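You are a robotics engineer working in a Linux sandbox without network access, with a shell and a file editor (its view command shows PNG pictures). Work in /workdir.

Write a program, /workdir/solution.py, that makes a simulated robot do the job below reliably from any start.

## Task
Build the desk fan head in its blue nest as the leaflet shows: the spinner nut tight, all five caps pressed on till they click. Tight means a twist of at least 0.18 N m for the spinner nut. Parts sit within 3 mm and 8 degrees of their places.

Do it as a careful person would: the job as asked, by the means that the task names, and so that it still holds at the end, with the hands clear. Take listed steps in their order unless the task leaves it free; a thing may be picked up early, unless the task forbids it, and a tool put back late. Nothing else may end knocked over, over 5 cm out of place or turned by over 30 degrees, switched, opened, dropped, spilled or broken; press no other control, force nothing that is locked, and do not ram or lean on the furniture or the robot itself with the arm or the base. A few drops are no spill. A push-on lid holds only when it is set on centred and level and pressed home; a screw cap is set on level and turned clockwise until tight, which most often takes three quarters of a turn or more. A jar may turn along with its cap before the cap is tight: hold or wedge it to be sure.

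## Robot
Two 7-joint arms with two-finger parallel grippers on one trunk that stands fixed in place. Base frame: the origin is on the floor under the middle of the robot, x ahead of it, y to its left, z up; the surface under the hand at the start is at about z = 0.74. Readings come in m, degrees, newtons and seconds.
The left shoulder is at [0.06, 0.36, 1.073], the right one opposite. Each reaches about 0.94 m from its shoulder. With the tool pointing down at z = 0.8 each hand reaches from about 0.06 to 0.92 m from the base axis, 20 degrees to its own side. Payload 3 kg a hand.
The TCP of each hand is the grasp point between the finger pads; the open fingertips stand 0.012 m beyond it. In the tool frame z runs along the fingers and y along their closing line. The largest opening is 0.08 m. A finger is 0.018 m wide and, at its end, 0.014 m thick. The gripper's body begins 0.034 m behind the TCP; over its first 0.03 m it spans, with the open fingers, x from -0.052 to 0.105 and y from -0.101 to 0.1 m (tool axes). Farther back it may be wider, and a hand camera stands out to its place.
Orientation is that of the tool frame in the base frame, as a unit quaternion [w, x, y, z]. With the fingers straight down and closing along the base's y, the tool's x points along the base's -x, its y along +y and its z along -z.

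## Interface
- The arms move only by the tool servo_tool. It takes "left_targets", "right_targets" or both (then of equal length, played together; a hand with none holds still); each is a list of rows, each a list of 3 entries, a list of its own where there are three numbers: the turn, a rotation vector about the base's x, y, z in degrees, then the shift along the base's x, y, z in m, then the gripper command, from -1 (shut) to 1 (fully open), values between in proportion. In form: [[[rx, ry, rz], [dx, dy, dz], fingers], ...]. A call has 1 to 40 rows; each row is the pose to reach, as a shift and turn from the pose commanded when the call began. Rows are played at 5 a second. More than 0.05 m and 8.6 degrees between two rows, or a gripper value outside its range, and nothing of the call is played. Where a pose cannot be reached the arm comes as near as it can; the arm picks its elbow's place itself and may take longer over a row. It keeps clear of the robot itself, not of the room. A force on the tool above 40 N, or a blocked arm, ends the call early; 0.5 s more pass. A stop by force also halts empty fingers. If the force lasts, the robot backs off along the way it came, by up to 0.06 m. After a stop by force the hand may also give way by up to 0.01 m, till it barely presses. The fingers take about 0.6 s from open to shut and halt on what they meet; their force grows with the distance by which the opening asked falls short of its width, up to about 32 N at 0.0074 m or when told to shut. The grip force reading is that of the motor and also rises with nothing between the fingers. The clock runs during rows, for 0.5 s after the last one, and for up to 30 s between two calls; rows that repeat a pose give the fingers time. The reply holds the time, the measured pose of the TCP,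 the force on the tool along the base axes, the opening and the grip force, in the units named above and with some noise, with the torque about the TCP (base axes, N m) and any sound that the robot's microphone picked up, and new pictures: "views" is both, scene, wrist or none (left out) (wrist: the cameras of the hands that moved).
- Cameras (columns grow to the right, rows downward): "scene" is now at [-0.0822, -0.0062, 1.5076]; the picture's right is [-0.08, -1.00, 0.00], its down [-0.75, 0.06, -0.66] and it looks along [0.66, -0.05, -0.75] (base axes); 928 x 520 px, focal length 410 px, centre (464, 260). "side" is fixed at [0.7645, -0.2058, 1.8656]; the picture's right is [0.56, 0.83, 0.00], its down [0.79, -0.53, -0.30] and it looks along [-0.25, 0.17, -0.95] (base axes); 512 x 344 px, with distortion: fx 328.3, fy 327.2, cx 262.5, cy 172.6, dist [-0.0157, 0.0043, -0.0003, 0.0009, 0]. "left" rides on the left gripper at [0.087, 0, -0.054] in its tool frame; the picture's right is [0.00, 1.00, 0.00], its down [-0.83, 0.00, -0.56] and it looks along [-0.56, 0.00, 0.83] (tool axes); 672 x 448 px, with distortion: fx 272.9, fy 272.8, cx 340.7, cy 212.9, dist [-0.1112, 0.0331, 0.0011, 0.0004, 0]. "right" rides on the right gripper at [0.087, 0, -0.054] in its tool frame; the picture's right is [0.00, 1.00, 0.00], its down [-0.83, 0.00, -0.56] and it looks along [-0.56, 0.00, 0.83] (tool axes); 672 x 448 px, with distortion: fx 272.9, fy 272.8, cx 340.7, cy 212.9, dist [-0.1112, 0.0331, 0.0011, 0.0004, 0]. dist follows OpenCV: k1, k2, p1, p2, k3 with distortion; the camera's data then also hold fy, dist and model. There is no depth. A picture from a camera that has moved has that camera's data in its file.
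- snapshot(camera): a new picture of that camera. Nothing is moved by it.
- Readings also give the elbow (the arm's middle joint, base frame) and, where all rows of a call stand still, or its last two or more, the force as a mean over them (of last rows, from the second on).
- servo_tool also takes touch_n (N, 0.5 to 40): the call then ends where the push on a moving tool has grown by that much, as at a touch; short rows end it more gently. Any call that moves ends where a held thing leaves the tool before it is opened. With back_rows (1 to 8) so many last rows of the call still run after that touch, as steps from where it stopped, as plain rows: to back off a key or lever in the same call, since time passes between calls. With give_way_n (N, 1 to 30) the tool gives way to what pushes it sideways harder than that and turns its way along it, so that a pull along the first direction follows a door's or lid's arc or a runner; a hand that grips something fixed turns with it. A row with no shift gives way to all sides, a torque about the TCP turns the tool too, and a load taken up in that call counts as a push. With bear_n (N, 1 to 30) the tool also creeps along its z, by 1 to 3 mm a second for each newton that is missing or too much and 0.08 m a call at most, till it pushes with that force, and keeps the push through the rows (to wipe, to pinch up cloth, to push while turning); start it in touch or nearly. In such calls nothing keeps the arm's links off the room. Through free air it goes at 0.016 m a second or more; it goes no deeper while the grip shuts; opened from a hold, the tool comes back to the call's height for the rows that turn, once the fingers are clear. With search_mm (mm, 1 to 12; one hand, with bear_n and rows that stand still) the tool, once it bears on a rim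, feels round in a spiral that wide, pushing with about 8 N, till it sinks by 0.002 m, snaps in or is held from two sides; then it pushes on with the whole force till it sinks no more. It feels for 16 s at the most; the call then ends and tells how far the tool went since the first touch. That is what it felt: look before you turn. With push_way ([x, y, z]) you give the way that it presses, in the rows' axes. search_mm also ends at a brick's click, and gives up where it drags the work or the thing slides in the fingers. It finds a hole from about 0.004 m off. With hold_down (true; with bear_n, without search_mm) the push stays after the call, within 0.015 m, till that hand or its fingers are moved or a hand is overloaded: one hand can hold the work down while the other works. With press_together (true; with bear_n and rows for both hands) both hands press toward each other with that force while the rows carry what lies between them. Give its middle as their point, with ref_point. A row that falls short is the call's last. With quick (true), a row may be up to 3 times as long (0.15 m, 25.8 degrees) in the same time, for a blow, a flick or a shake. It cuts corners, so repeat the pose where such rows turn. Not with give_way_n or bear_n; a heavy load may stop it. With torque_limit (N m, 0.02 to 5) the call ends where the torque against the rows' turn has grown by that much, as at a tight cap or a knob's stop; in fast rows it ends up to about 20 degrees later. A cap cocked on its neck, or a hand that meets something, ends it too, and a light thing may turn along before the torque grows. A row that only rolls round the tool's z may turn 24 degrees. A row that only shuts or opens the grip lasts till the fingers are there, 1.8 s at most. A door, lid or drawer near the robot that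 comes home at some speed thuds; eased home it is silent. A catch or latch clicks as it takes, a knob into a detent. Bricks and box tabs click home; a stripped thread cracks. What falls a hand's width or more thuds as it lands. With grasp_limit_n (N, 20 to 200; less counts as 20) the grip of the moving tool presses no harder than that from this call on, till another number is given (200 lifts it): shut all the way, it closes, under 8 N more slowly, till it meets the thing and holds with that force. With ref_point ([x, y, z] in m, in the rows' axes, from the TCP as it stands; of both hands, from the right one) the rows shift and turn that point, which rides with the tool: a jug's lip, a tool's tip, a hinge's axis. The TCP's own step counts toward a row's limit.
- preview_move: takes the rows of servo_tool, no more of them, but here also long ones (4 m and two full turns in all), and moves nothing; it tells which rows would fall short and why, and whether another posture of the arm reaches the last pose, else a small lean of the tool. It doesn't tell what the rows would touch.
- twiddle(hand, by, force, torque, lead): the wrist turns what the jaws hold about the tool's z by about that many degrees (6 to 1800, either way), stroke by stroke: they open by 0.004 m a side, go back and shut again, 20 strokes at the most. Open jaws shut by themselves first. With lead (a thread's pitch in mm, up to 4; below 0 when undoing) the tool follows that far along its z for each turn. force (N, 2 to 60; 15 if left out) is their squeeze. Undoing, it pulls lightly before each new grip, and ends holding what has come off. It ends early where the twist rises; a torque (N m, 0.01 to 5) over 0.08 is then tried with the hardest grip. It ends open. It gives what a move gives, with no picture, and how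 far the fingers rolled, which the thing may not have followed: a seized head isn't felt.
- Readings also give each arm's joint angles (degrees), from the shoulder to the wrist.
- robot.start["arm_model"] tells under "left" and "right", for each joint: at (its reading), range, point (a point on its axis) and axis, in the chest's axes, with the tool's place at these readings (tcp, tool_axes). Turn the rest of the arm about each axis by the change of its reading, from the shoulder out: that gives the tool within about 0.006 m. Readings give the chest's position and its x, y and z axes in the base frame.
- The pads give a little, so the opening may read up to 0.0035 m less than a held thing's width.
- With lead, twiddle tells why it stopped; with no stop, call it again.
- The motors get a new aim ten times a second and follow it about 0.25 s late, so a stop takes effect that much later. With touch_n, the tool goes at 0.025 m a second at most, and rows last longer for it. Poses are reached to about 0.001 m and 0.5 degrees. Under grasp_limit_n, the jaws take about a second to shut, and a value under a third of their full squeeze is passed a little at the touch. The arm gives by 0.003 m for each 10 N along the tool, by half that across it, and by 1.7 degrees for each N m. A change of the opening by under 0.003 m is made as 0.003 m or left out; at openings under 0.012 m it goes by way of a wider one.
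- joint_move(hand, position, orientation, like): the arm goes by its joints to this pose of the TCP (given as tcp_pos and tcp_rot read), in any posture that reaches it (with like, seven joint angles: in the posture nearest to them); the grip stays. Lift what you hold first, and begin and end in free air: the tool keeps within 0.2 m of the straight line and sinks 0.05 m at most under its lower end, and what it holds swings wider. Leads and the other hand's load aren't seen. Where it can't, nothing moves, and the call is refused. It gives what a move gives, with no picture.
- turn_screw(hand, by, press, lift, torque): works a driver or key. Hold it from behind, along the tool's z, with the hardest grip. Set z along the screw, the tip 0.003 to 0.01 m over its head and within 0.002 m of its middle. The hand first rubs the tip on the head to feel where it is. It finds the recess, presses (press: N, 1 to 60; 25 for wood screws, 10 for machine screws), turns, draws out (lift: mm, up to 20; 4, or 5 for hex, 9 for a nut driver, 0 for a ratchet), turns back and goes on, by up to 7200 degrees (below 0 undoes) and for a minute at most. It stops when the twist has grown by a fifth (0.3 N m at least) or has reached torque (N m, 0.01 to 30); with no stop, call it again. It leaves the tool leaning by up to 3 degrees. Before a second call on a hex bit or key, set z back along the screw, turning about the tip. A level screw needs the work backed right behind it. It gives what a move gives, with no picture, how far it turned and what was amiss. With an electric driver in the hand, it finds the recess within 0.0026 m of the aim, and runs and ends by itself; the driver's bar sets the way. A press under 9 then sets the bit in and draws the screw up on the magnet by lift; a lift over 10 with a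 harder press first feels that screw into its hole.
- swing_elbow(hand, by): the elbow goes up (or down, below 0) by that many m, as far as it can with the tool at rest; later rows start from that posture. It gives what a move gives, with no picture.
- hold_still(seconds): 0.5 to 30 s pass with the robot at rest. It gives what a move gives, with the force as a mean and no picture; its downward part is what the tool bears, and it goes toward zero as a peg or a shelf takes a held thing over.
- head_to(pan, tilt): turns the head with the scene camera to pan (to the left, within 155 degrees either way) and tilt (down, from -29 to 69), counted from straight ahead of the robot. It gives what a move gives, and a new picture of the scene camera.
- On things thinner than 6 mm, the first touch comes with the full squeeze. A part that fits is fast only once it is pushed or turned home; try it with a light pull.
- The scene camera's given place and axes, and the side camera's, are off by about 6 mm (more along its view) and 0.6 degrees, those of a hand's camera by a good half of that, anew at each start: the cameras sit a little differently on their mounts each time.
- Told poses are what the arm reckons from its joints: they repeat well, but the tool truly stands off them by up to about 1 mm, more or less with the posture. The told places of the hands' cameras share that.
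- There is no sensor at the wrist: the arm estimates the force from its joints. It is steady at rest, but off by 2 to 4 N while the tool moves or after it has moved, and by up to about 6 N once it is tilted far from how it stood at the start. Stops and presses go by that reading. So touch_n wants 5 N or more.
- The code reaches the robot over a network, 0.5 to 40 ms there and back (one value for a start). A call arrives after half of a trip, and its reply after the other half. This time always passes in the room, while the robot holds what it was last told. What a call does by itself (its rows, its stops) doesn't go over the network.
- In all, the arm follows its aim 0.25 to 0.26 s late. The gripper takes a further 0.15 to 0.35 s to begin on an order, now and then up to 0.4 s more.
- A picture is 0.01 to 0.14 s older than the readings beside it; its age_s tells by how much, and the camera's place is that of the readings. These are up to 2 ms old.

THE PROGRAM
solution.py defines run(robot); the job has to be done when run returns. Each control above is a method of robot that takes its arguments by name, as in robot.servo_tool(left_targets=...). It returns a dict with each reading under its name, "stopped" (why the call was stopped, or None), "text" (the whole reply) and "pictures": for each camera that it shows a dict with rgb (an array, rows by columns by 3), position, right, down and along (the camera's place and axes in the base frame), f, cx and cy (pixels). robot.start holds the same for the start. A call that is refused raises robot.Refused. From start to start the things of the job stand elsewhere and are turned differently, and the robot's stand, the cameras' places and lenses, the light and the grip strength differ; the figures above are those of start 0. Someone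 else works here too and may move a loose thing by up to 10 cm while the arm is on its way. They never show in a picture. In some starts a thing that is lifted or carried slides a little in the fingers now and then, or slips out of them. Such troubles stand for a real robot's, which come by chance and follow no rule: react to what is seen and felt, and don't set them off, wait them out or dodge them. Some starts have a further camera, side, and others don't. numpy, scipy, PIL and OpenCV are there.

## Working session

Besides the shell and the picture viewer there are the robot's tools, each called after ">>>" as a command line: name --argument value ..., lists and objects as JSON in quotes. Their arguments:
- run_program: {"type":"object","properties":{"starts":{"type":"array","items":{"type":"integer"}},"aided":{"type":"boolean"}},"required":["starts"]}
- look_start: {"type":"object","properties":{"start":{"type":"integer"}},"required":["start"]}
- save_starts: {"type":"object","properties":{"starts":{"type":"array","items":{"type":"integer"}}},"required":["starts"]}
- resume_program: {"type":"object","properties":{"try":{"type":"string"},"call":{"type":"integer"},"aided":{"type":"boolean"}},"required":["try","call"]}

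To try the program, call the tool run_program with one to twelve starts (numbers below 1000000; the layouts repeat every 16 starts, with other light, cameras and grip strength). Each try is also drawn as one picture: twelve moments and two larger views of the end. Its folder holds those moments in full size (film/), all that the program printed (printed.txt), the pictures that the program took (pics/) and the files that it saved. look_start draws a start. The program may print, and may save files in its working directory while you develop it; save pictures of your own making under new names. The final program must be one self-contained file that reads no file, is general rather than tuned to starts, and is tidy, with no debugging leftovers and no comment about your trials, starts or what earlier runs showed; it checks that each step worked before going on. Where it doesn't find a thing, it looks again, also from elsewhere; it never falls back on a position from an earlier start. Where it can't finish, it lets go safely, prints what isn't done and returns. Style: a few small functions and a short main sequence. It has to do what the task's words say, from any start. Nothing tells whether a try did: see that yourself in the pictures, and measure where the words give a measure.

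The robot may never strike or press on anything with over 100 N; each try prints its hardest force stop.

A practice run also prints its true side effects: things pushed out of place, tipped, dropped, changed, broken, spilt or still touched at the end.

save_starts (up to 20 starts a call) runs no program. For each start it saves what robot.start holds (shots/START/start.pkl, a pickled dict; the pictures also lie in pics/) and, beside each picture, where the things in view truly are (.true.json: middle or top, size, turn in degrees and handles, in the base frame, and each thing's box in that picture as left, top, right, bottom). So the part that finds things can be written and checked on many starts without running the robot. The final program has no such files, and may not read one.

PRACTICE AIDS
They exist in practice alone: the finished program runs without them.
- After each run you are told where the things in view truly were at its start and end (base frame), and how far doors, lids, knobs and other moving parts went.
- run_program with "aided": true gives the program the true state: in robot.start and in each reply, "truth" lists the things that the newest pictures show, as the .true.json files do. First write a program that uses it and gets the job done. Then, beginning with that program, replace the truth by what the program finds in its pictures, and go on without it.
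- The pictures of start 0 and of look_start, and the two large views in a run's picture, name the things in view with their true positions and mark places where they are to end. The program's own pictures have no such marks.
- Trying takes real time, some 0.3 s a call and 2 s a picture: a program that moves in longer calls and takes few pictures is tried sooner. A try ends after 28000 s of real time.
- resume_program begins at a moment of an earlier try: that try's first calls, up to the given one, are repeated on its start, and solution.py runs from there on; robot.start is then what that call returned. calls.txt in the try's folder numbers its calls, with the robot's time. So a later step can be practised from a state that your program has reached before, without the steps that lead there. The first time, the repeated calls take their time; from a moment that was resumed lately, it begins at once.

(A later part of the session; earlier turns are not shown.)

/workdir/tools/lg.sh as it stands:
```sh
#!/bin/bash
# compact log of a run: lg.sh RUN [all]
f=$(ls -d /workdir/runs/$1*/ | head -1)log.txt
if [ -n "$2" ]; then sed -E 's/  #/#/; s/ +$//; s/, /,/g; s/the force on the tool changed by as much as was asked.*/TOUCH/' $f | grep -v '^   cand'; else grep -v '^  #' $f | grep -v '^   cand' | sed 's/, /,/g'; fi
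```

>>> resume_program --try "031_start24" --call 39 --aided true

```text
start 24: the program ran to its end; ended at 589 s after 488 calls; force stops 7, the hardest at 60 N; side effects: none; picture: runs/032_start24/film.png
truly, at the start (base frame, m): spacer ring middle [0.443, -0.329, 0.744], turned 170.0 degrees; impeller hub middle [0.515, -0.556, 0.746], turned 169.0 degrees; fan blade middle [0.495, 0.29, 0.756], turned -16.0 degrees; fan blade middle [0.483, 0.416, 0.748], turned -54.0 degrees; fan blade middle [0.617, 0.346, 0.748], turned -147.0 degrees; fan blade middle [0.632, 0.296, 0.748], turned -7.0 degrees; fan blade middle [0.465, -0.129, 0.748], turned -15.0 degrees; fan blade middle [0.471, 0.065, 0.769], turned 0.0 degrees; clamp disc middle [0.625, -0.224, 0.744], turned 150.0 degrees; rim ring middle [0.662, 0.138, 0.755], turned 20.0 degrees; wire front guard middle [0.686, -0.399, 0.759], turned -174.0 degrees; spinner nut middle [0.779, -0.22, 0.748], turned 177.0 degrees; stud cap middle [0.45, -0.054, 0.747], turned 45.0 degrees; stud cap middle [0.477, -0.286, 0.747], turned -114.0 degrees; stud cap middle [0.526, 0.14, 0.747], turned -129.0 degrees; stud cap middle [0.513, -0.341, 0.747], turned 17.0 degrees
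truly, at the end (base frame, m): spacer ring middle [0.443, -0.329, 0.744], turned 170.0 degrees; impeller hub middle [0.515, -0.556, 0.746], turned 169.0 degrees; fan blade middle [0.495, 0.29, 0.756], turned -16.0 degrees; fan blade middle [0.506, 0.442, 0.748], turned -63.0 degrees; fan blade middle [0.617, 0.346, 0.748], turned -147.0 degrees; fan blade middle [0.632, 0.296, 0.748], turned -7.0 degrees; fan blade middle [0.465, -0.129, 0.748], turned -15.0 degrees; fan blade middle [0.471, 0.065, 0.769], turned 0.0 degrees; clamp disc middle [0.625, -0.224, 0.744], turned 150.0 degrees; rim ring middle [0.662, 0.138, 0.755], turned 20.0 degrees; wire front guard middle [0.686, -0.399, 0.759], turned -174.0 degrees; spinner nut middle [0.779, -0.22, 0.748], turned 177.0 degrees; stud cap middle [0.45, -0.054, 0.747], turned 45.0 degrees; stud cap middle [0.477, -0.286, 0.747], turned -114.0 degrees; stud cap middle [0.526, 0.14, 0.747], turned -129.0 degrees; stud cap middle [0.513, -0.341, 0.747], turned 17.0 degrees
```

```bash
cd /workdir; tools/lg.sh 032 | grep '^T\|odd'; cat src/00* src/10* src/20* src/30*
```

```text
T (15,0,5,1.5) 0.0 15.6 FAIL head pan,tilt: [-8.3,49.7]
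T (20,0,5,1.5) -0.4 11.3 [-296.5,408.6,-846.1] [57.7,-5.5,8.3]
T (25,0,5,1.5) -0.2 12.4 [-304.2,460.3,-838.6] [57.3,-6.7,14.4]
T (20,12,5,1.5) -0.4 11.7 [-501.4,454.6,-736.5] [53.2,12.8,20.8]
T (25,12,5,1.5) -0.4 11.3 [-441.8,431.7,-791.5] [59.8,11.1,20.4]
T (20,0,5,3) -0.1 12.4 [-334.2,461.4,-827.8] [57.6,-5.9,11.1]
T (15,0,5,1.5) 0.2 11.5 [-322.7,439.3,-845.1] [58.8,-5.2,4.1]
T (20,0,5,1.5) -0.1 11.5 [-287.8,439.7,-858.4] [55.9,-7.1,7.2]
T (25,0,5,1.5) -0.0 12.2 [-312.2,463.8,-833.2] [54.8,-7.0,15.2]
T (20,12,5,1.5) -0.0 12.4 [-449.4,460.7,-766.4] [52.7,10.6,17.9]
T (25,12,5,1.5) -0.1 11.3 [-435.4,437.6,-794.7] [58.7,10.0,20.1]
T (20,0,5,3) -0.6 12.0 [-364.9,465.6,-814.3] [56.9,-4.8,12.5]
T (15,0,5,1.5) 0.0 15.9 FAIL stopped in row 1 (left hand): the force on the tool passed i
T (20,0,5,1.5) -1.0 11.5 [-320.1,439.1,-847.7] [56.4,-6.1,8.9]
T (25,0,5,1.5) -0.2 11.7 [-179.8,463.1,-873.8] [57.1,-11.8,7.6]
T (20,12,5,1.5) -0.4 11.3 [-462.9,458.3,-769.3] [52.6,10.2,17.2]
T (25,12,5,1.5) -0.1 11.0 [-429.5,467.6,-780.6] [58.3,9.2,21.2]
T (20,0,5,3) 0.4 12.6 [-301.2,461.9,-839.6] [57.1,-7.2,9.0]
T (15,0,5,1.5) 1.0 11.5 [-319.0,440.0,-848.2] [56.7,-6.4,3.8]
T (20,0,5,1.5) 0.6 11.3 [-365.1,451.1,-821.6] [55.4,-4.7,12.2]
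T (25,0,5,1.5) 1.0 11.7 [-322.2,461.3,-832.3] [57.1,-6.7,15.1]
T (20,12,5,1.5) 0.4 11.0 [-489.3,457.5,-747.5] [54.5,11.6,19.5]
T (25,12,5,1.5) -1.0 11.3 [-437.4,436.4,-795.1] [58.4,10.4,19.9]
T (20,0,5,3) -0.8 11.0 [-307.0,450.2,-845.1] [55.9,-6.9,8.8]
T (15,0,5,1.5) -1.4 11.5 [-308.8,449.1,-846.3] [58.4,-6.6,3.4]
T (20,0,5,1.5) -0.9 11.5 [-311.0,448.2,-845.1] [55.3,-6.5,9.1]
T (25,0,5,1.5) -0.9 12.0 [-304.2,461.3,-837.1] [54.5,-7.3,14.6]
T (20,12,5,1.5) -1.5 13.1 FAIL stops so far: 6,the hardest at 60 N
T (25,12,5,1.5) -0.7 11.3 [-456.0,438.4,-785.6] [60.3,11.0,21.1]
T (20,0,5,3) -1.2 11.3 [-340.5,437.1,-839.2] [56.3,-4.7,10.0]
T (15,0,5,1.5) -1.0 15.9 FAIL stops so far: 7,the hardest at 60 N
T (20,0,5,1.5) -0.6 11.5 [-301.8,438.4,-858.4] [61.0,-6.0,6.9]
T (25,0,5,1.5) -0.3 12.0 [-341.7,464.9,-822.5] [56.4,-5.9,16.4]
T (20,12,5,1.5) -0.5 11.0 [-423.8,460.4,-787.9] [51.6,9.3,15.9]
T (25,12,5,1.5) -0.3 11.0 [-457.3,451.5,-774.6] [57.4,10.8,22.0]
T (20,0,5,3) -0.2 13.3 FAIL stops so far: 7,the hardest at 60 N
"""Builds the desk fan head in its nest. Lengths are in metres, angles in degrees, poses are 4 x 4 matrices."""
import copy
import itertools
from collections import namedtuple

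import cv2
import numpy as np
from scipy.spatial import cKDTree
from scipy.spatial.transform import Rotation

MM = 0.001
TABLE = 0.74
TRAVEL = 0.99
TRIES = 12

# The parts in the leaflet's order, and how many there are of each.
COUNTS = {"back": 1, "spacer": 1, "hub": 1, "blade": 6, "disc": 1, "nut": 1, "ring": 1, "guard": 1, "stud cap": 4, "centre cap": 1}


class Failed(Exception):
    """A step did not work out."""


# ---------------------------------------------------------------- geometry

def pose(place=(0, 0, 0), rotation=np.eye(3)):
    result = np.eye(4)
    result[:3, :3], result[:3, 3] = rotation, place
    return result


def poses(places, twists):
    """Many poses from their places and rotation vectors in degrees."""
    result = np.tile(np.eye(4), (len(places), 1, 1))
    result[:, :3, :3], result[:, :3, 3] = Rotation.from_rotvec(twists, degrees=True).as_matrix(), places
    return result


def shift(x=0.0, y=0.0, z=0.0):
    return pose((x, y, z))


def turn(axis, degrees):
    vector = np.eye(3)["xyz".index(axis)] if isinstance(axis, str) else unit(axis)
    return pose(rotation=Rotation.from_rotvec(vector * degrees, degrees=True).as_matrix())


def unit(vectors):
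    return vectors / np.maximum(np.linalg.norm(vectors, axis=-1, keepdims=True), 1e-12)


def inverse(frame):
    return np.linalg.inv(frame)


def carry(frame, points):
    """Points taken along by a pose, or by each of many poses."""
    offset = frame[:3, 3] if frame.ndim == 2 else frame[:, None, :3, 3]
    return np.asarray(points) @ frame[..., :3, :3].swapaxes(-1, -2) + offset


def difference(start, end):
    """The shift and the turn (a rotation vector) that lead from one pose to another."""
    return end[:3, 3] - start[:3, 3], Rotation.from_matrix(end[:3, :3] @ start[:3, :3].T).as_rotvec(degrees=True)


def apart(start, end):
    return tuple(np.linalg.norm(part) for part in difference(start, end))


def between(start, end, share):
    step, twist = difference(start, end)
    return pose(start[:3, 3] + step * share, Rotation.from_rotvec(twist * share, degrees=True).as_matrix() @ start[:3, :3])


def heading(frame):
    return np.degrees(np.arctan2(frame[1, 0], frame[0, 0]))


def tilt(frame):
    return np.degrees(np.arccos(np.clip(frame[2, 2], -1, 1)))


def wrap(degrees, period=360):
    return (degrees + period / 2) % period - period / 2


def downward(yaw=0.0, lean=0.0, roll=0.0):
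    """The tool pointing down; at yaw 0 its camera is on the robot's side, and lean swings the fingers away from it."""
    return turn("z", yaw) @ turn("x", roll) @ turn("y", 180 - lean)


# ---------------------------------------------------------------- arms

class Kinematics:
    """Forward and inverse kinematics of one arm, for many poses at once."""
    REST = np.array([0, 25, 0, 100, 0, 60, -45.0])
    STIFF = np.array([0.2, 0.1, 1.0, 0.0, 0.6, 0.1, 0.0])

    def __init__(self, model, chest):
        self.zero, self.limits = np.array(model["at"]), np.array(model["range"])
        self.limits = self.limits + [6, -6]
        self.limits[3] = 38, 160
        self.points = carry(chest, model["point"])
        self.axes = unit(np.array(model["axis"])) @ chest[:3, :3].T
        self.tool = chest @ pose(model["tcp"], Rotation.from_matrix(np.array(model["tool_axes"]).T).as_matrix())
        self.shoulder = self.points[0]

    def forward(self, joints):
        """Tool poses, and each joint's place and axis."""
        joints = np.atleast_2d(joints)
        rotation, offset = np.tile(np.eye(3), (len(joints), 1, 1)), np.zeros((len(joints), 3))
        places, axes = [], []
        for point, axis, angles in zip(self.points, self.axes, np.radians(joints - self.zero).T):
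            places.append(rotation @ point + offset)
            axes.append(rotation @ axis)
            cross = np.cross(np.eye(3), axis)
            spin = np.eye(3) + np.sin(angles)[:, None, None] * cross + (1 - np.cos(angles))[:, None, None] * (cross @ cross)
            rotation = rotation @ spin
            offset = places[-1] - rotation @ point
        tools = np.tile(np.eye(4), (len(joints), 1, 1))
        tools[:, :3, :3], tools[:, :3, 3] = rotation @ self.tool[:3, :3], rotation @ self.tool[:3, 3] + offset
        return tools, np.stack(places, 1), np.stack(axes, 1)

    def errors(self, tools, targets):
        twist = Rotation.from_matrix(targets[:, :3, :3] @ tools[:, :3, :3].transpose(0, 2, 1)).as_rotvec()
        return np.c_[targets[:, :3, 3] - tools[:, :3, 3], 0.2 * twist]

    def seeds(self, targets):
        joints = np.tile(self.REST, (len(targets), 1))
        way = targets[:, :3, 3] - 0.2 * targets[:, :3, 2] - self.shoulder
        joints[:, 0] = np.degrees(np.arctan2(way[:, 1], way[:, 0])) * self.axes[0, 2]
        tools, _, axes = self.forward(joints)
        twist = Rotation.from_matrix(targets[:, :3, :3] @ tools[:, :3, :3].transpose(0, 2, 1)).as_rotvec(degrees=True)
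        joints[:, 6] += (twist * axes[:, 6]).sum(1)
        return joints

    def solve(self, targets, joints=None):
        """Joint angles for these tool poses, and whether each pose is reached."""
        targets = np.array(targets).reshape(-1, 4, 4)
        joints = self.seeds(targets) if joints is None else np.array(np.broadcast_to(joints, (len(targets), 7)))
        for step in range(40):
            tools, places, axes = self.forward(joints)
            jacobian = np.concatenate([np.cross(axes, tools[:, None, :3, 3] - places), 0.2 * axes], 2).transpose(0, 2, 1)
            inside = np.minimum(joints - self.limits[:, 0], self.limits[:, 1] - joints)
            ease = 0.15 * self.STIFF * (self.REST - joints) + np.sign(self.limits.mean(1) - joints) * np.maximum(15 - inside, 0) * 0.4
            ease = np.radians(ease) * (step < 28)
            wanted = self.errors(tools, targets) - np.einsum("nij,nj->ni", jacobian, ease)
            gain = np.linalg.solve(jacobian @ jacobian.transpose(0, 2, 1) + 2e-4 * np.eye(6), wanted[..., None])
            change = np.degrees(ease + (jacobian * gain).sum(1))
            change *= 20 / np.maximum(np.abs(change).max(1, keepdims=True), 20)
            joints = np.clip(joints + change, *self.limits.T)
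        return joints, np.linalg.norm(self.errors(self.forward(joints)[0], targets), axis=1) < 0.7 * MM

    def strain(self, joints):
        """How awkward postures are: 0 in the middle of the ranges, about 1 for each joint at its end."""
        inside = np.minimum(joints - self.limits[:, 0], self.limits[:, 1] - joints)
        return (np.clip(1 - inside / 25, 0, 1) ** 2).sum(-1) + (np.abs(joints[..., [2, 4]]).sum(-1) / 150) ** 2


class Arm:
    """One arm with its gripper and camera. tool is the measured pose, aim the commanded one, load the part in the hand."""

    def __init__(self, robot, side):
        self.robot, self.side, self.fingers, self.load = robot, side, 1.0, None
        start = robot.start
        self.chain = Kinematics(start["arm_model"][side], pose(start["chest position"], np.array(start["chest axes"]).T))
        self.read(start)
        self.told_mount = inverse(self.tool) @ camera_pose(start["pictures"][side])
        self.mount, self.gains = self.told_mount, np.ones(3)

    def read(self, reply, aim=None):
        def get(name):
            return np.array(reply[f"{self.side}_{name}"])
        self.tool = pose(get("tcp_pos"), Rotation.from_quat(np.roll(get("tcp_rot"), -1)).as_matrix())
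        self.joints, self.width, self.text = get("joint angles"), float(get("gripper_width")), reply["text"]
        self.aim = self.tool if aim is None or reply.get("stopped") else aim
        return not reply.get("stopped")

    def call(self, control, aim=None, **arguments):
        """Runs one of the robot's controls, which is to end at the aim; tells whether it got to its end without a stop."""
        try:
            return self.read(control(**arguments), aim)
        except self.robot.Refused as refusal:
            raise Failed(f"the {self.side} arm refused a move: {refusal}") from refusal

    def play(self, tools, **options):
        rows = [[twist.tolist(), step.tolist(), self.fingers] for step, twist in (difference(self.aim, tool) for tool in tools)]
        return self.call(self.robot.servo_tool, None if "bear_n" in options else tools[-1], **{f"{self.side}_targets": rows}, **options)

    def line(self, target, speed=0.2, rest=0, **options):
        """Moves the tool along a straight line."""
        length, angle = apart(self.aim, target)
        count = int(np.clip(np.ceil(max(length * 5 / speed, angle / 8)), 1, 40 - rest))
        return self.play([between(self.aim, target, k / count) for k in range(1, count + 1)] + [target] * rest, **options)

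    def swing(self, target, joints):
        """Goes by the joints, through free air."""
        quaternion = np.roll(Rotation.from_matrix(target[:3, :3]).as_quat(), 1)
        return self.call(self.robot.joint_move, target, hand=self.side, position=target[:3, 3].tolist(),
                         orientation=quaternion.tolist(), like=np.ravel(joints).tolist())

    def open(self, width, rest=4):
        self.fingers = float(np.clip(width / 0.04 - 1, -1, 1))
        self.play([self.aim] * rest)

    def look(self):
        picture = self.robot.snapshot(camera=self.side)["pictures"][self.side]
        self.tool = camera_pose(picture) @ inverse(self.told_mount)
        view = View(picture, self.tool @ self.mount, self.tool, self.width)
        view.rgb *= self.gains
        return view

# ---------------------------------------------------------------- pictures

def camera_pose(picture):
    axes = np.array([picture["right"], picture["down"], picture["along"]]).T
    return pose(picture["position"], Rotation.from_matrix(axes).as_matrix())


class View:
    """A picture of a hand's camera with the poses of camera and tool; screens are the shapes that block its sight."""

    def __init__(self, picture, camera, tool, width):
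        self.rgb = np.array(picture["rgb"], np.float32)
        self.camera, self.tool, self.width = camera, tool, width
        self.screens = [(finger_shape(width), tool)]
        self.focal = np.array([picture["f"], picture.get("fy", picture["f"])])
        self.centre = np.array([picture["cx"], picture["cy"]]) - 0.5
        self.lens = np.array(picture.get("dist", np.zeros(5)), float)

    def project(self, points):
        local = (np.asarray(points) - self.camera[:3, 3]) @ self.camera[:3, :3]
        x, y = np.moveaxis(np.clip(local[..., :2] / np.maximum(local[..., 2:], 1e-3), -4, 4), -1, 0)
        k1, k2, p1, p2, k3 = self.lens
        r2 = x * x + y * y
        gain = 1 + r2 * (k1 + r2 * (k2 + r2 * k3))
        bent = [x * gain + 2 * p1 * x * y + p2 * (r2 + 2 * x * x), y * gain + p1 * (r2 + 2 * y * y) + 2 * p2 * x * y]
        return np.stack(bent, -1) * self.focal + self.centre

    def rays(self, pixels):
        scaled = ((np.asarray(pixels, float) - self.centre) / self.focal).reshape(-1, 1, 2)
        flat = cv2.undistortPointsIter(scaled, np.eye(3), self.lens, None, None, (3, 30, 1e-9)).reshape(-1, 2)
        return unit(np.c_[flat, np.ones(len(flat))]) @ self.camera[:3, :3].T

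    def on_level(self, pixels, height):
        rays, eye = self.rays(pixels), self.camera[:3, 3]
        return eye + rays * (height - eye[2]) / np.minimum(rays[:, 2:], -1e-3)

    def inside(self, pixels, margin=0):
        return ((pixels >= margin) & (pixels <= np.array(self.rgb.shape[1::-1]) - 1 - margin)).all(-1)


def sample(image, pixels):
    """The image at these (rows, columns, 2) positions, interpolated."""
    grid = np.asarray(pixels, np.float32)
    return cv2.remap(image, grid[..., 0], grid[..., 1], cv2.INTER_LINEAR, borderMode=cv2.BORDER_REPLICATE)
```

```bash
cd /workdir; cat src/40* src/50* src/52* src/55* src/60*
```

```text
# ---------------------------------------------------------------- shapes

class Shape:
    """A triangle mesh with marks along its edges; lines are further edges drawn on it, as (start, end, normal)."""

    def __init__(self, pieces, lines=(), colour=None, spacing=1.5 * MM):
        self.pieces, self.colour = pieces, colour
        self.triangles = np.concatenate([vertices[faces] for vertices, faces in pieces]) if pieces else np.zeros((0, 3, 3))
        edges = [edges_of(*piece) for piece in pieces] + [np.array([[a, b, n, n]], float) for a, b, n in lines]
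        edges = np.concatenate(edges)
        drawn = np.arange(len(edges)) >= len(edges) - len(lines)
        lengths = np.linalg.norm(edges[:, 1] - edges[:, 0], axis=1)
        counts = np.maximum(np.round(lengths / spacing), 1).astype(int)
        owner = np.repeat(np.arange(len(edges)), counts)
        share = (np.concatenate([np.arange(count) for count in counts]) + 0.5) / counts[owner]
        start, end, self.side_a, self.side_b = edges[owner].transpose(1, 0, 2)
        self.marks, self.tangents = start + (end - start) * share[:, None], unit(end - start)
        self.weights = np.minimum(lengths / counts / spacing, 1)[owner]
        self.sharp = ((self.side_a * self.side_b).sum(1) < 0.8) | drawn[owner]

    def round_about(self, point):
        """The same shape, with less weight on the marks far from a point."""
        shape = copy.copy(self)
        shape.weights = self.weights / (1 + (np.linalg.norm(self.marks - point, axis=1) / (60 * MM)) ** 2) ** 2
        return shape

    def scatter(self, spacing):
        """Points spread evenly over the surface."""
        first, second, third = self.triangles.transpose(1, 0, 2)
        total = np.cumsum(np.linalg.norm(np.cross(second - first, third - first), axis=1) / 2)
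        index = np.arange(int(total[-1] / spacing ** 2 * 8))
        owner = np.searchsorted(total, (index + 0.5) / len(index) * total[-1])
        depth, side = np.sqrt(index * 0.7548777 % 1)[:, None], (index * 0.5698403 % 1)[:, None]
        points = first[owner] * (1 - depth) + (second[owner] * (1 - side) + third[owner] * side) * depth
        cells = np.unique(np.floor(points / spacing), axis=0, return_inverse=True)[1].ravel()
        return np.stack([np.bincount(cells, axis) / np.bincount(cells) for axis in points.T], 1)

    def depths(self, eye, rays):
        """How many of their own lengths the rays run before they meet the shape."""
        corners = self.triangles - eye
        normals = np.cross(corners[:, 1] - corners[:, 0], corners[:, 2] - corners[:, 0])
        offsets = (normals * corners[:, 0]).sum(1)
        corners, normals, offsets = corners[offsets < 0], normals[offsets < 0], offsets[offsets < 0]
        nearness = rays @ (normals / offsets[:, None]).T
        for k in range(3):
            nearness *= rays @ np.cross(corners[:, k], corners[:, k - 1]).T >= 0
        return 1 / nearness.max(1, initial=1e-9)

    def hides(self, eye, points):
        return self.depths(eye, points - eye) < 0.998

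    def visible(self, eye):
        """The marks that show as edges from the eye, and which of them are on the outline."""
        facing_a, facing_b = (((eye - self.marks) * side).sum(1) > 0 for side in (self.side_a, self.side_b))
        outline = facing_a != facing_b
        chosen = np.flatnonzero(outline | (self.sharp & facing_a))
        lifted = self.marks[chosen] + unit(self.side_a + self.side_b)[chosen] * 0.1 * MM
        chosen = chosen[~self.hides(eye, lifted)]
        return chosen, outline[chosen]


def edges_of(vertices, faces):
    """Rows of start, end and the two faces' normals for all edges of a closed mesh that are not flat."""
    corners = vertices[faces]
    normals = np.cross(corners[:, 1] - corners[:, 0], corners[:, 2] - corners[:, 0])
    owners = {(face[k - 1], face[k]): i for i, face in enumerate(faces.tolist()) for k in range(3)}
    a, b, first, second = np.array([(a, b, i, owners[b, a]) for (a, b), i in owners.items() if a < b and (b, a) in owners]).T
    edges = np.stack([vertices[a], vertices[b], unit(normals[first]), unit(normals[second])], 1)
    return edges[(edges[:, 2] * edges[:, 3]).sum(1) < 1 - 1e-7]


def loft(rings, closed=False):
    """A solid through rings of points that run anticlockwise round the way from the first ring to the last."""
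    rings = np.asarray(rings, float)
    count, size = rings.shape[:2]
    index = np.arange(count * size).reshape(count, size)
    lower, upper = (index, np.roll(index, -1, 0)) if closed else (index[:-1], index[1:])
    faces = [np.stack([lower, np.roll(lower, -1, 1), np.roll(upper, -1, 1)], -1), np.stack([lower, np.roll(upper, -1, 1), upper], -1)]
    if not closed:
        strip = np.array([(k, k + 1, size - 1 - k) for k in range(size // 2 - (size % 2 == 0))]
                         + [(k + 1, size - 2 - k, size - 1 - k) for k in range(size // 2 - 1)])
        faces += [index[0][strip[:, ::-1]], index[-1][strip]]
    return rings.reshape(-1, 3), np.concatenate([part.reshape(-1, 3) for part in faces])


def circle(radius, height, count, centre=(0, 0), phase=0.0):
    angles = np.radians(phase + np.arange(count) * 360 / count)
    return np.c_[centre[0] + radius * np.cos(angles), centre[1] + radius * np.sin(angles), np.full(count, height)]


def lathe(profile, count=32, centre=(0, 0), hollow=False, phase=0.0):
    """A turned solid from (radius, height) pairs in mm, rising on the outside and, if hollow, falling on the inside."""
    return loft([circle(radius, height, count, centre, phase) * MM for radius, height in profile], hollow)


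def block(xs, ys, zs):
    """A box between these limits in mm."""
    (x0, x1), (y0, y1) = sorted(xs), sorted(ys)
    return loft(np.array([[(x0, y0, z), (x1, y0, z), (x1, y1, z), (x0, y1, z)] for z in sorted(zs)]) * MM)


def drawn_loop(corners):
    """Lines round a level polygon whose corners are given in mm."""
    corners = np.asarray(corners, float) * MM
    return [(a, b, (0, 0, 1)) for a, b in zip(corners, np.roll(corners, -1, 0))]


# ---------------------------------------------------------------- fitting shapes to pictures

def edge_marks(view, shape, frame, screens=()):
    """The shape's visible marks in this view, with their pixels, outward directions and whether they are outline."""
    eye = view.camera[:3, 3]
    chosen, outline = shape.visible(carry(inverse(frame), eye))
    points = carry(frame, shape.marks[chosen])
    pixels = view.project(points)
    free = view.inside(pixels, 4)
    for screen, place in screens:
        free[free] = ~screen.hides(carry(inverse(place), eye), carry(inverse(place), points[free]))
    chosen, outline, points, pixels = chosen[free], outline[free], points[free], pixels[free]
    along = view.project(points + shape.tangents[chosen] @ frame[:3, :3].T * 0.1 * MM) - pixels
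    outward = view.project(points + (shape.side_a + shape.side_b)[chosen] @ frame[:3, :3].T * 0.1 * MM) - pixels
    across = unit(along)[:, ::-1] * [1, -1]
    across *= np.where((across * outward).sum(1, keepdims=True) < 0, -1, 1)
    scale = np.linalg.norm(along, axis=1) * np.linalg.norm(points - eye, axis=1) / (0.1 * MM * view.focal[0])
    return chosen, pixels, across, outline, shape.weights[chosen] * np.minimum(scale, 1)


def find_edges(view, pixels, across, reach, colour=None, outline=None):
    """How far along each direction the most likely edge lies, in pixels, and how clear it is (0 to 1)."""
    steps = np.arange(-reach - 2.5, reach + 2.6, 0.5)
    line = pixels[:, None] + across[:, None] * steps[:, None]
    sideways = across[:, None, ::-1] * [1, -1]
    colours = sum(sample(view.rgb, line + k * sideways) for k in (-1, 0, 1)) / 3
    slope = np.linalg.norm(colours[:, 3:] - colours[:, :-3], axis=2)
    slope = (slope[:, 1:] + slope[:, :-1]) / 2
    before, middle, after = slope[:, 1:-3], slope[:, 2:-2], slope[:, 3:-1]
    offsets = steps[4:-4] + 0.25 * (after - before) / np.maximum(2 * middle - before - after, 1e-6)
    clear = np.where((middle >= before) & (middle > after), np.clip((middle - 5) / 20, 0, 1) * (1 + middle / 150), 0)
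    if colour:
        own = colour(colours)
        clear *= np.where(outline[:, None], 0.15 + 0.85 * np.clip(own[:, :-8] - own[:, 8:], 0, 1), 0.1 + 0.6 * own[:, :-8] * own[:, 8:])
    best = (clear * np.exp(-0.5 * (steps[4:-4] / (0.7 * reach)) ** 2)).argmax(1)
    rows = np.arange(len(best))
    return np.clip(offsets[rows, best], -reach - 1, reach + 1), np.minimum(clear[rows, best], 1)


def nudge(change):
    return pose(change[:3], Rotation.from_rotvec(change[3:]).as_matrix())


def fit(sightings, guess, freedom, reaches=(6, 4, 3, 2, 2), pivot=None):
    """Refines a pose until the shape's edges lie on those in the pictures.

    sightings are (view, shape, screens) triples; freedom tells how far the guess may be off along (mm) and about (degrees)
    its own axes or those of the pivot. Returns the pose and the share of the outline that the pictures confirm.
    """
    spread = np.maximum(np.r_[np.array(freedom[:3]) * MM, np.radians(freedom[3:])], 1e-7)
    pivot = guess if pivot is None else pivot
    change, agreement, local = np.zeros(6), 0.0, inverse(pivot) @ guess
    for reach in reaches:
        found = []
        for view, shape, screens in sightings:
            chosen, pixels, across, outline, weights = edge_marks(view, shape, pivot @ nudge(change) @ local, screens)
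            if len(chosen):
                offsets, clear = find_edges(view, pixels, across, reach, shape.colour, outline)
                found.append((view, shape.marks[chosen], pixels + across * offsets[:, None], across, weights, clear, outline))
        if not found:
            return guess, 0.0
        weights, clear, outline = (np.concatenate([entry[k] for entry in found]) for k in (4, 5, 6))

        def misses(trial):
            frame = pivot @ nudge(trial) @ local
            return np.concatenate([((view.project(carry(frame, marks)) - seen) * across).sum(1) for view, marks, seen, across, *_ in found])

        miss = misses(change)
        slopes = np.stack([(misses(change + step) - miss) / 1e-6 for step in np.eye(6) * 1e-6], 1)
        step = np.zeros(6)
        for tolerance in reach * np.array([1, 0.5, 0.3, 0.3]):
            trust = weights * clear / (1 + ((miss + slopes @ step) / tolerance) ** 2) ** 2 / (0.5 * reach) ** 2
            step = -np.linalg.solve(slopes.T @ (slopes * trust[:, None]) + np.diag(spread ** -2),
                                    slopes.T @ (trust * miss) + change / spread ** 2)
        change += step
        counted = weights * np.where(outline, 1, 0.3)
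        agreement = (counted * (np.abs(miss + slopes @ step) < 0.9) * (clear > 0.2)).sum() / max(counted.sum(), 1e-9)
    return pivot @ nudge(change) @ local, agreement


def locate(views, shape, guess, freedom, screens=(), **options):
    """fit for one shape in views of the hands' cameras."""
    return fit([(view, shape, [*view.screens, *screens]) for view in views], guess, freedom, **options)


def silhouette(view, shape, frame):
    """The pixels that a shape covers."""
    mask = np.zeros(view.rgb.shape[:2], np.uint8)
    corners = carry(frame, shape.triangles.reshape(-1, 3))
    ahead = ((corners - view.camera[:3, 3]) @ view.camera[:3, 2] > 10 * MM).reshape(-1, 3).all(1)
    for triangle in np.clip(view.project(corners), -2000, 3000).reshape(-1, 3, 2)[ahead]:
        cv2.fillConvexPoly(mask, np.round(triangle * 16).astype(np.int32), 1, cv2.LINE_8, 4)
    return mask > 0


class Patch:
    """A coarse cut-out of a view round a place, on which silhouettes are scored: +1 on the colour, -1 off it."""

    def __init__(self, view, place, colour, screens=(), cell=2.2 * MM, size=64, ignore=None):
        eye = view.camera[:3, 3]
        ahead = unit(place - eye)
        right = unit(np.cross(view.camera[:3, 1], ahead))
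        step = cell / np.linalg.norm(place - eye)
        axes = np.stack([right * step, np.cross(ahead, right) * step, ahead], 1)
        axes[:, 2] -= axes[:, :2].sum(1) * size / 2
        self.size, self.cell, self.matrix = size, cell, np.linalg.inv(axes) @ np.c_[np.eye(3), -eye]
        ticks = (np.arange(3 * size) + 0.5) / 3
        rays = np.stack([*np.meshgrid(ticks, ticks), np.ones((3 * size, 3 * size))], -1) @ axes.T
        pixels = view.project(eye + rays)
        known = view.inside(pixels) * (1.0 if ignore is None else 1 - sample(ignore, pixels))
        own, known = (image.reshape(size, 3, size, 3).mean((1, 3)).ravel() for image in (colour(sample(view.rgb, pixels)), known))
        self.evidence = np.float32((2 * ramp(own, 0, 0.6) - 1) * known)
        self.depth = np.full(size * size, np.inf)
        for screen, frame in screens:
            local = rays[1::3, 1::3].reshape(-1, 3) @ frame[:3, :3]
            self.depth = np.minimum(self.depth, screen.depths(carry(inverse(frame), eye), local))

    def score(self, points, frames):
        """The balance of each pose's silhouette, in square mm."""
        x, y, z = np.float32(self.matrix @ frames).swapaxes(0, 1) @ np.float32(np.c_[points, np.ones(len(points))].T)
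        cells = np.clip(y / z, 0, self.size - 1).astype(int) * self.size + np.clip(x / z, 0, self.size - 1).astype(int)
        cells[z > self.depth[cells]] = 0
        covered = np.zeros((len(frames), self.size ** 2), np.float32)
        covered[np.arange(len(frames))[:, None], cells] = 1
        return covered[:, 1:] @ self.evidence[1:] * (self.cell / MM) ** 2


def evolve(score, seeds, middle, spread, rounds=14, size=500):
    """The pose with the best score, bred from the seeds; spread (mm and degrees, about the middle) shrinks on the way."""
    random = np.random.default_rng(0)
    frames = seeds[np.argsort(-score(seeds))]
    for age in range(rounds):
        parents = frames[:max(int(60 * 0.75 ** age), 2)]
        steps = random.normal(size=(len(parents), size // len(parents), 6)) * spread * 0.87 ** age
        steps[:, 0] = 0
        changes = poses(steps[..., :3].reshape(-1, 3) * MM + middle, steps[..., 3:].reshape(-1, 3)) @ shift(*-middle)
        broods = parents[:, None] @ changes.reshape(len(parents), -1, 4, 4)
        values = score(broods.reshape(-1, 4, 4)).reshape(len(parents), -1)
        frames = broods[np.arange(len(parents)), values.argmax(1)][np.argsort(-values.max(1))]
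    return frames[0], values.max()

# ---------------------------------------------------------------- the hand and its camera

FINGER_EDGES = np.array([[(8.37, 1.5, 9.97), (8.37, 8.06, 9.97)], [(8.37, 9.26, 8.97), (8.37, 9.39, -4.38)],
                         [(-8.37, 1.5, -5.38), (-8.37, 6.74, -5.38)], [(6.87, 7.95, -5.38), (-6.87, 7.94, -5.38)],
                         [(8.37, 14.33, 7.97), (8.37, 14.35, -3.38)], [(9.03, 16.76, -8), (10.02, 24.39, -21)],
                         [(-9.03, 9.05, -8), (-10.02, 14.9, -18)]]) * MM


def both_fingers(points, width):
    """Points on one finger, given from its pad's face, as points on both in the tool frame."""
    points = np.asarray(points) + [0, width / 2, 0]
    return np.concatenate([points, points * [1, -1, 1]])


def finger_shape(width):
    """The fingers and the palm, as something that hides what lies behind it."""
    sections = [(-36, 12, 14, 30), (-22, 11.5, 12, 27), (-6.6, 10, 7.5, 17), (-6.4, 9.5, -0.4, 15.5), (11, 9.5, -0.4, 15.5)]
    rings = np.array([[(-x, near, z), (x, near, z), (x, far, z), (-x, far, z)] for z, x, near, far in sections]) * MM
    rings += [0, width / 2, 0]
    return Shape([loft(rings), loft(rings * [-1, -1, 1]), block((-20, 20), (-100, 100), (-60, -34))], spacing=1)


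def mount_from_fingers(views):
    """Where the camera truly sits on the hand, from the fingers' edges at several openings."""
    grid = np.array(list(itertools.product(np.arange(-12, 12.1, 1.0), repeat=3))) * MM
    spots = [(8.4, y, z) for y in (2, 8.3) for z in (-4, 2, 9)] + [(x, y, -5.4) for x in (-7, 0) for y in (2, 7)]
    lit = [(8.4, 10.5, z) for z in (-4, 2, 8)] + [(x, 9.3, -5.4) for x in (-6, 0, 6)] + [(8.4, 5, 11.5), (-10, 4, -5.4)]
    contrast, sightings = 0, []
    for view in views:
        view.camera = inverse(view.tool) @ view.camera
        starts, ends = (both_fingers(FINGER_EDGES[:, k], view.width) for k in (0, 1))
        sightings.append((view, Shape([], [(a, b, (1, 0, -1)) for a, b in zip(starts, ends)], spacing=MM), ()))
    for view, (points, sign) in itertools.product(views, ((spots, -1), (lit, 1))):
        places = both_fingers(np.array(points) * MM, view.width) + grid[:, None]
        contrast += sign * sample(np.minimum(view.rgb.mean(2), 130), view.project(places)).mean(1)
    frame, agreement = fit(sightings, pose(grid[contrast.argmax()]), (4, 4, 4, 0.25, 0.25, 0.25), (5, 4, 3, 2, 2))
    return inverse(frame) @ views[0].camera, agreement


# ---------------------------------------------------------------- the parts

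def ramp(values, low, high):
    return np.clip((values - low) / (high - low), 0, 1)


def warm_colour(low, high, strength):
    """A test for colours between red (0) and yellow (1) that gives 0 to 1 for each pixel."""
    def test(pixels):
        red, green, blue = np.moveaxis(pixels, -1, 0)
        hue = (green - blue) / np.maximum(red - blue, 1)
        return ramp((red - blue) / (red + blue + 10), strength, strength + 0.15) * ramp(hue, low, low + 0.1) * ramp(hue, high, high - 0.1)
    return test


def dark(pixels):
    return ramp(pixels.max(-1), 110, 45)


def white(pixels):
    return ramp(pixels.min(-1), 128, 180)


def cream(pixels):
    return ramp(pixels[..., 0] / (pixels[..., 2] + 1), 1.03, 1.1) * ramp(pixels.min(-1), 70, 100)


RED, ORANGE, YELLOW = warm_colour(-0.5, 0.22, 0.2), warm_colour(0.18, 0.75, 0.15), warm_colour(0.68, 1.4, 0.15)
STUDS = circle(90.0, 0, 4, phase=45)[:, :2]
HUB_POCKETS = [turn("z", yaw) @ shift(18.9 * MM, 0, 12 * MM) for yaw in range(0, 360, 60)]
RACK_POCKETS = [shift(-19.6 * MM, y * MM, 22 * MM) for y in range(-125, 126, 50)]
VANE = np.array([(5, 7.2, 13.8, 87.9), (9, 7.3, 14.9, 84.4), (13, 7.5, 17.4, 80.3), (18, 7.9, 22.4, 74.2), (23, 8.2, 28.7, 67.7),
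                 (28, 8.5, 35.3, 60.7), (33, 8.8, 41.1, 53.2), (38, 9.1, 45, 44.9), (43, 9.5, 46.5, 37.6), (47.2, 9.6, 41.9, 35.9),
                 (50.4, 9.7, 31.9, 36.1), (53.1, 10.1, 18.1, 35.7)])


def blade_shape():
    """Root block, peg and vane; the origin is under the block, x runs outward. VANE holds x, z, chord and pitch."""
    rings = []
    for x, z, chord, pitch in VANE:
        _, along, normal = turn("x", pitch)[:3, :3].T
        middle = np.array([x, 0, z]) + np.outer(np.linspace(-0.5, 0.5, 5), chord * along)
        rings.append(np.r_[middle - 0.85 * normal, middle[::-1] + 0.85 * normal] * MM)
    return Shape([block((-5, 5), (-6, 6), (0, 13.9)), block((-2.85, 2.85), (-4.35, 4.35), (-9.9, 0)), loft(rings)], colour=ORANGE)


def pocket_lines(pockets):
    mouth = np.array([(-2.88, -4.4, 0), (2.88, -4.4, 0), (2.88, 4.4, 0), (-2.88, 4.4, 0)]) * MM
    return [line for pocket in pockets for line in drawn_loop(carry(pocket, mouth) / MM)]


def hub_shape():
    return Shape([lathe([(26.3, 0), (26.3, 12)], 24)], pocket_lines(HUB_POCKETS) + drawn_loop(circle(6.0, 12, 6, phase=30)), spacing=MM)


def rack_shape():
    rails = [block((-28.6, -10.6), (-145, 145), (3, 22)), block((13, 32), (-135, 152), (3, 13.5))]
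    return Shape([block((-35, 35), (-168, 168), (0, 3))] + rails, pocket_lines(RACK_POCKETS), spacing=2 * MM)


def back_shape():
    pieces = [lathe([(84.2, 70), (84.2, 74.3), (80, 74.3), (80, 70)], 48, hollow=True)]
    for stud in STUDS:
        pieces += [lathe([(7.3, 70.7), (7.3, 74.3)], 16, stud), lathe([(2.45, 74.3), (2.45, 115.2), (1.65, 116)], 12, stud)]
    shaft = [lathe([(12, 58), (12, 58.4)], 24), lathe([(5.75, 58.4), (5.75, 78.6)], 6), lathe([(3.85, 78.6), (3.85, 110.6), (3.05, 111.4)], 12)]
    return Shape(pieces + shaft, spacing=2 * MM)


def nest_shape():
    pocket = drawn_loop(circle(28.4 * 2 ** 0.5, 29.4, 4, phase=45))
    return Shape([block((-41.7, 41.7), (-55.4, 55.4), (0, 6.6)), block((-41, 41), (-40, 40), (6.6, 29.4))], pocket, spacing=2 * MM)


def frame_pieces(height):
    """A rim with four lugs."""
    lugs = [lathe([(7.05, 0), (7.05, height), (3.05, height), (3.05, 0)], 16, stud, hollow=True) for stud in STUDS]
    return [lathe([(84.6, 0), (84.6, height), (80.6, height), (80.6, 0)], 48, hollow=True)] + lugs


SHAPES = {
    "back": back_shape(),
    "nest": nest_shape(),
    "rack": rack_shape(),
    "leaflet": Shape([loft([block((-4, 190), (-220, 220), (0, 1))[0][:4], block((145, 175), (-220, 220), (268, 269))[0][:4]])], spacing=1),
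    "spacer": Shape([lathe([(12, 0), (12, 8.9), (6.3, 8.9), (5.8, 8.3), (5.8, 0)], hollow=True)], spacing=MM),
    "hub": hub_shape(),
    "blade": blade_shape(),
    "disc": Shape([lathe([(24.3, 0), (24.3, 9), (4.6, 9), (4.3, 8.5), (4.3, 0)], 48, hollow=True)], colour=ORANGE, spacing=MM),
    "nut": Shape([lathe([(14.4, 0), (14.4, 14.9), (12.5, 17)])], spacing=MM),
    "ring": Shape(frame_pieces(29.7), colour=YELLOW, spacing=2 * MM),
    "guard": Shape(frame_pieces(3.9) + [lathe([(18, 20), (18, 31.7)]), lathe([(3.8, 31.7), (3.8, 37.6)], 12)], spacing=2 * MM),
    "stud cap": Shape([lathe([(7, 0), (7, 11.8), (5, 14)], 24)], colour=RED, spacing=MM),
    "centre cap": Shape([lathe([(17, 0), (17, 8.7), (13.9, 10.4)])], colour=YELLOW, spacing=MM),
}
BULKS = {**SHAPES, "back": Shape(SHAPES["back"].pieces + [lathe([(60, 52), (82, 70), (60, 60)]), block((-27.4, 27.4), (-27.4, 27.4), (8.5, 52))], spacing=1),
         "guard": Shape(SHAPES["guard"].pieces + [lathe([(82, 2), (75, 9), (64, 17), (18, 22)])], spacing=1)}
CLOUDS = {kind: shape.scatter({"leaflet": 14, "nest": 4, "back": 4, "rack": 4, "guard": 4, "ring": 4}.get(kind, 2.2) * MM) for kind, shape in BULKS.items()}
BLADE_MIDDLE = CLOUDS["blade"].mean(0)
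BLADE_ROOT, ROOT_WIDTHS = np.array([0, 0, 7 * MM]), (10 * MM, 13 * MM)
LYING = turn("y", 16.6) @ turn("x", -44.3)


class Thing:
    """Something on the bench or on the fan."""

    def __init__(self, kind, frame):
        self.kind, self.frame = kind, frame

    def cloud(self):
        return carry(self.frame, CLOUDS[self.kind])

    def middle(self):
        return self.cloud().mean(0)


def cloud_of(things):
    return np.concatenate([np.zeros((1, 3))] + [thing.cloud() for thing in things])
```

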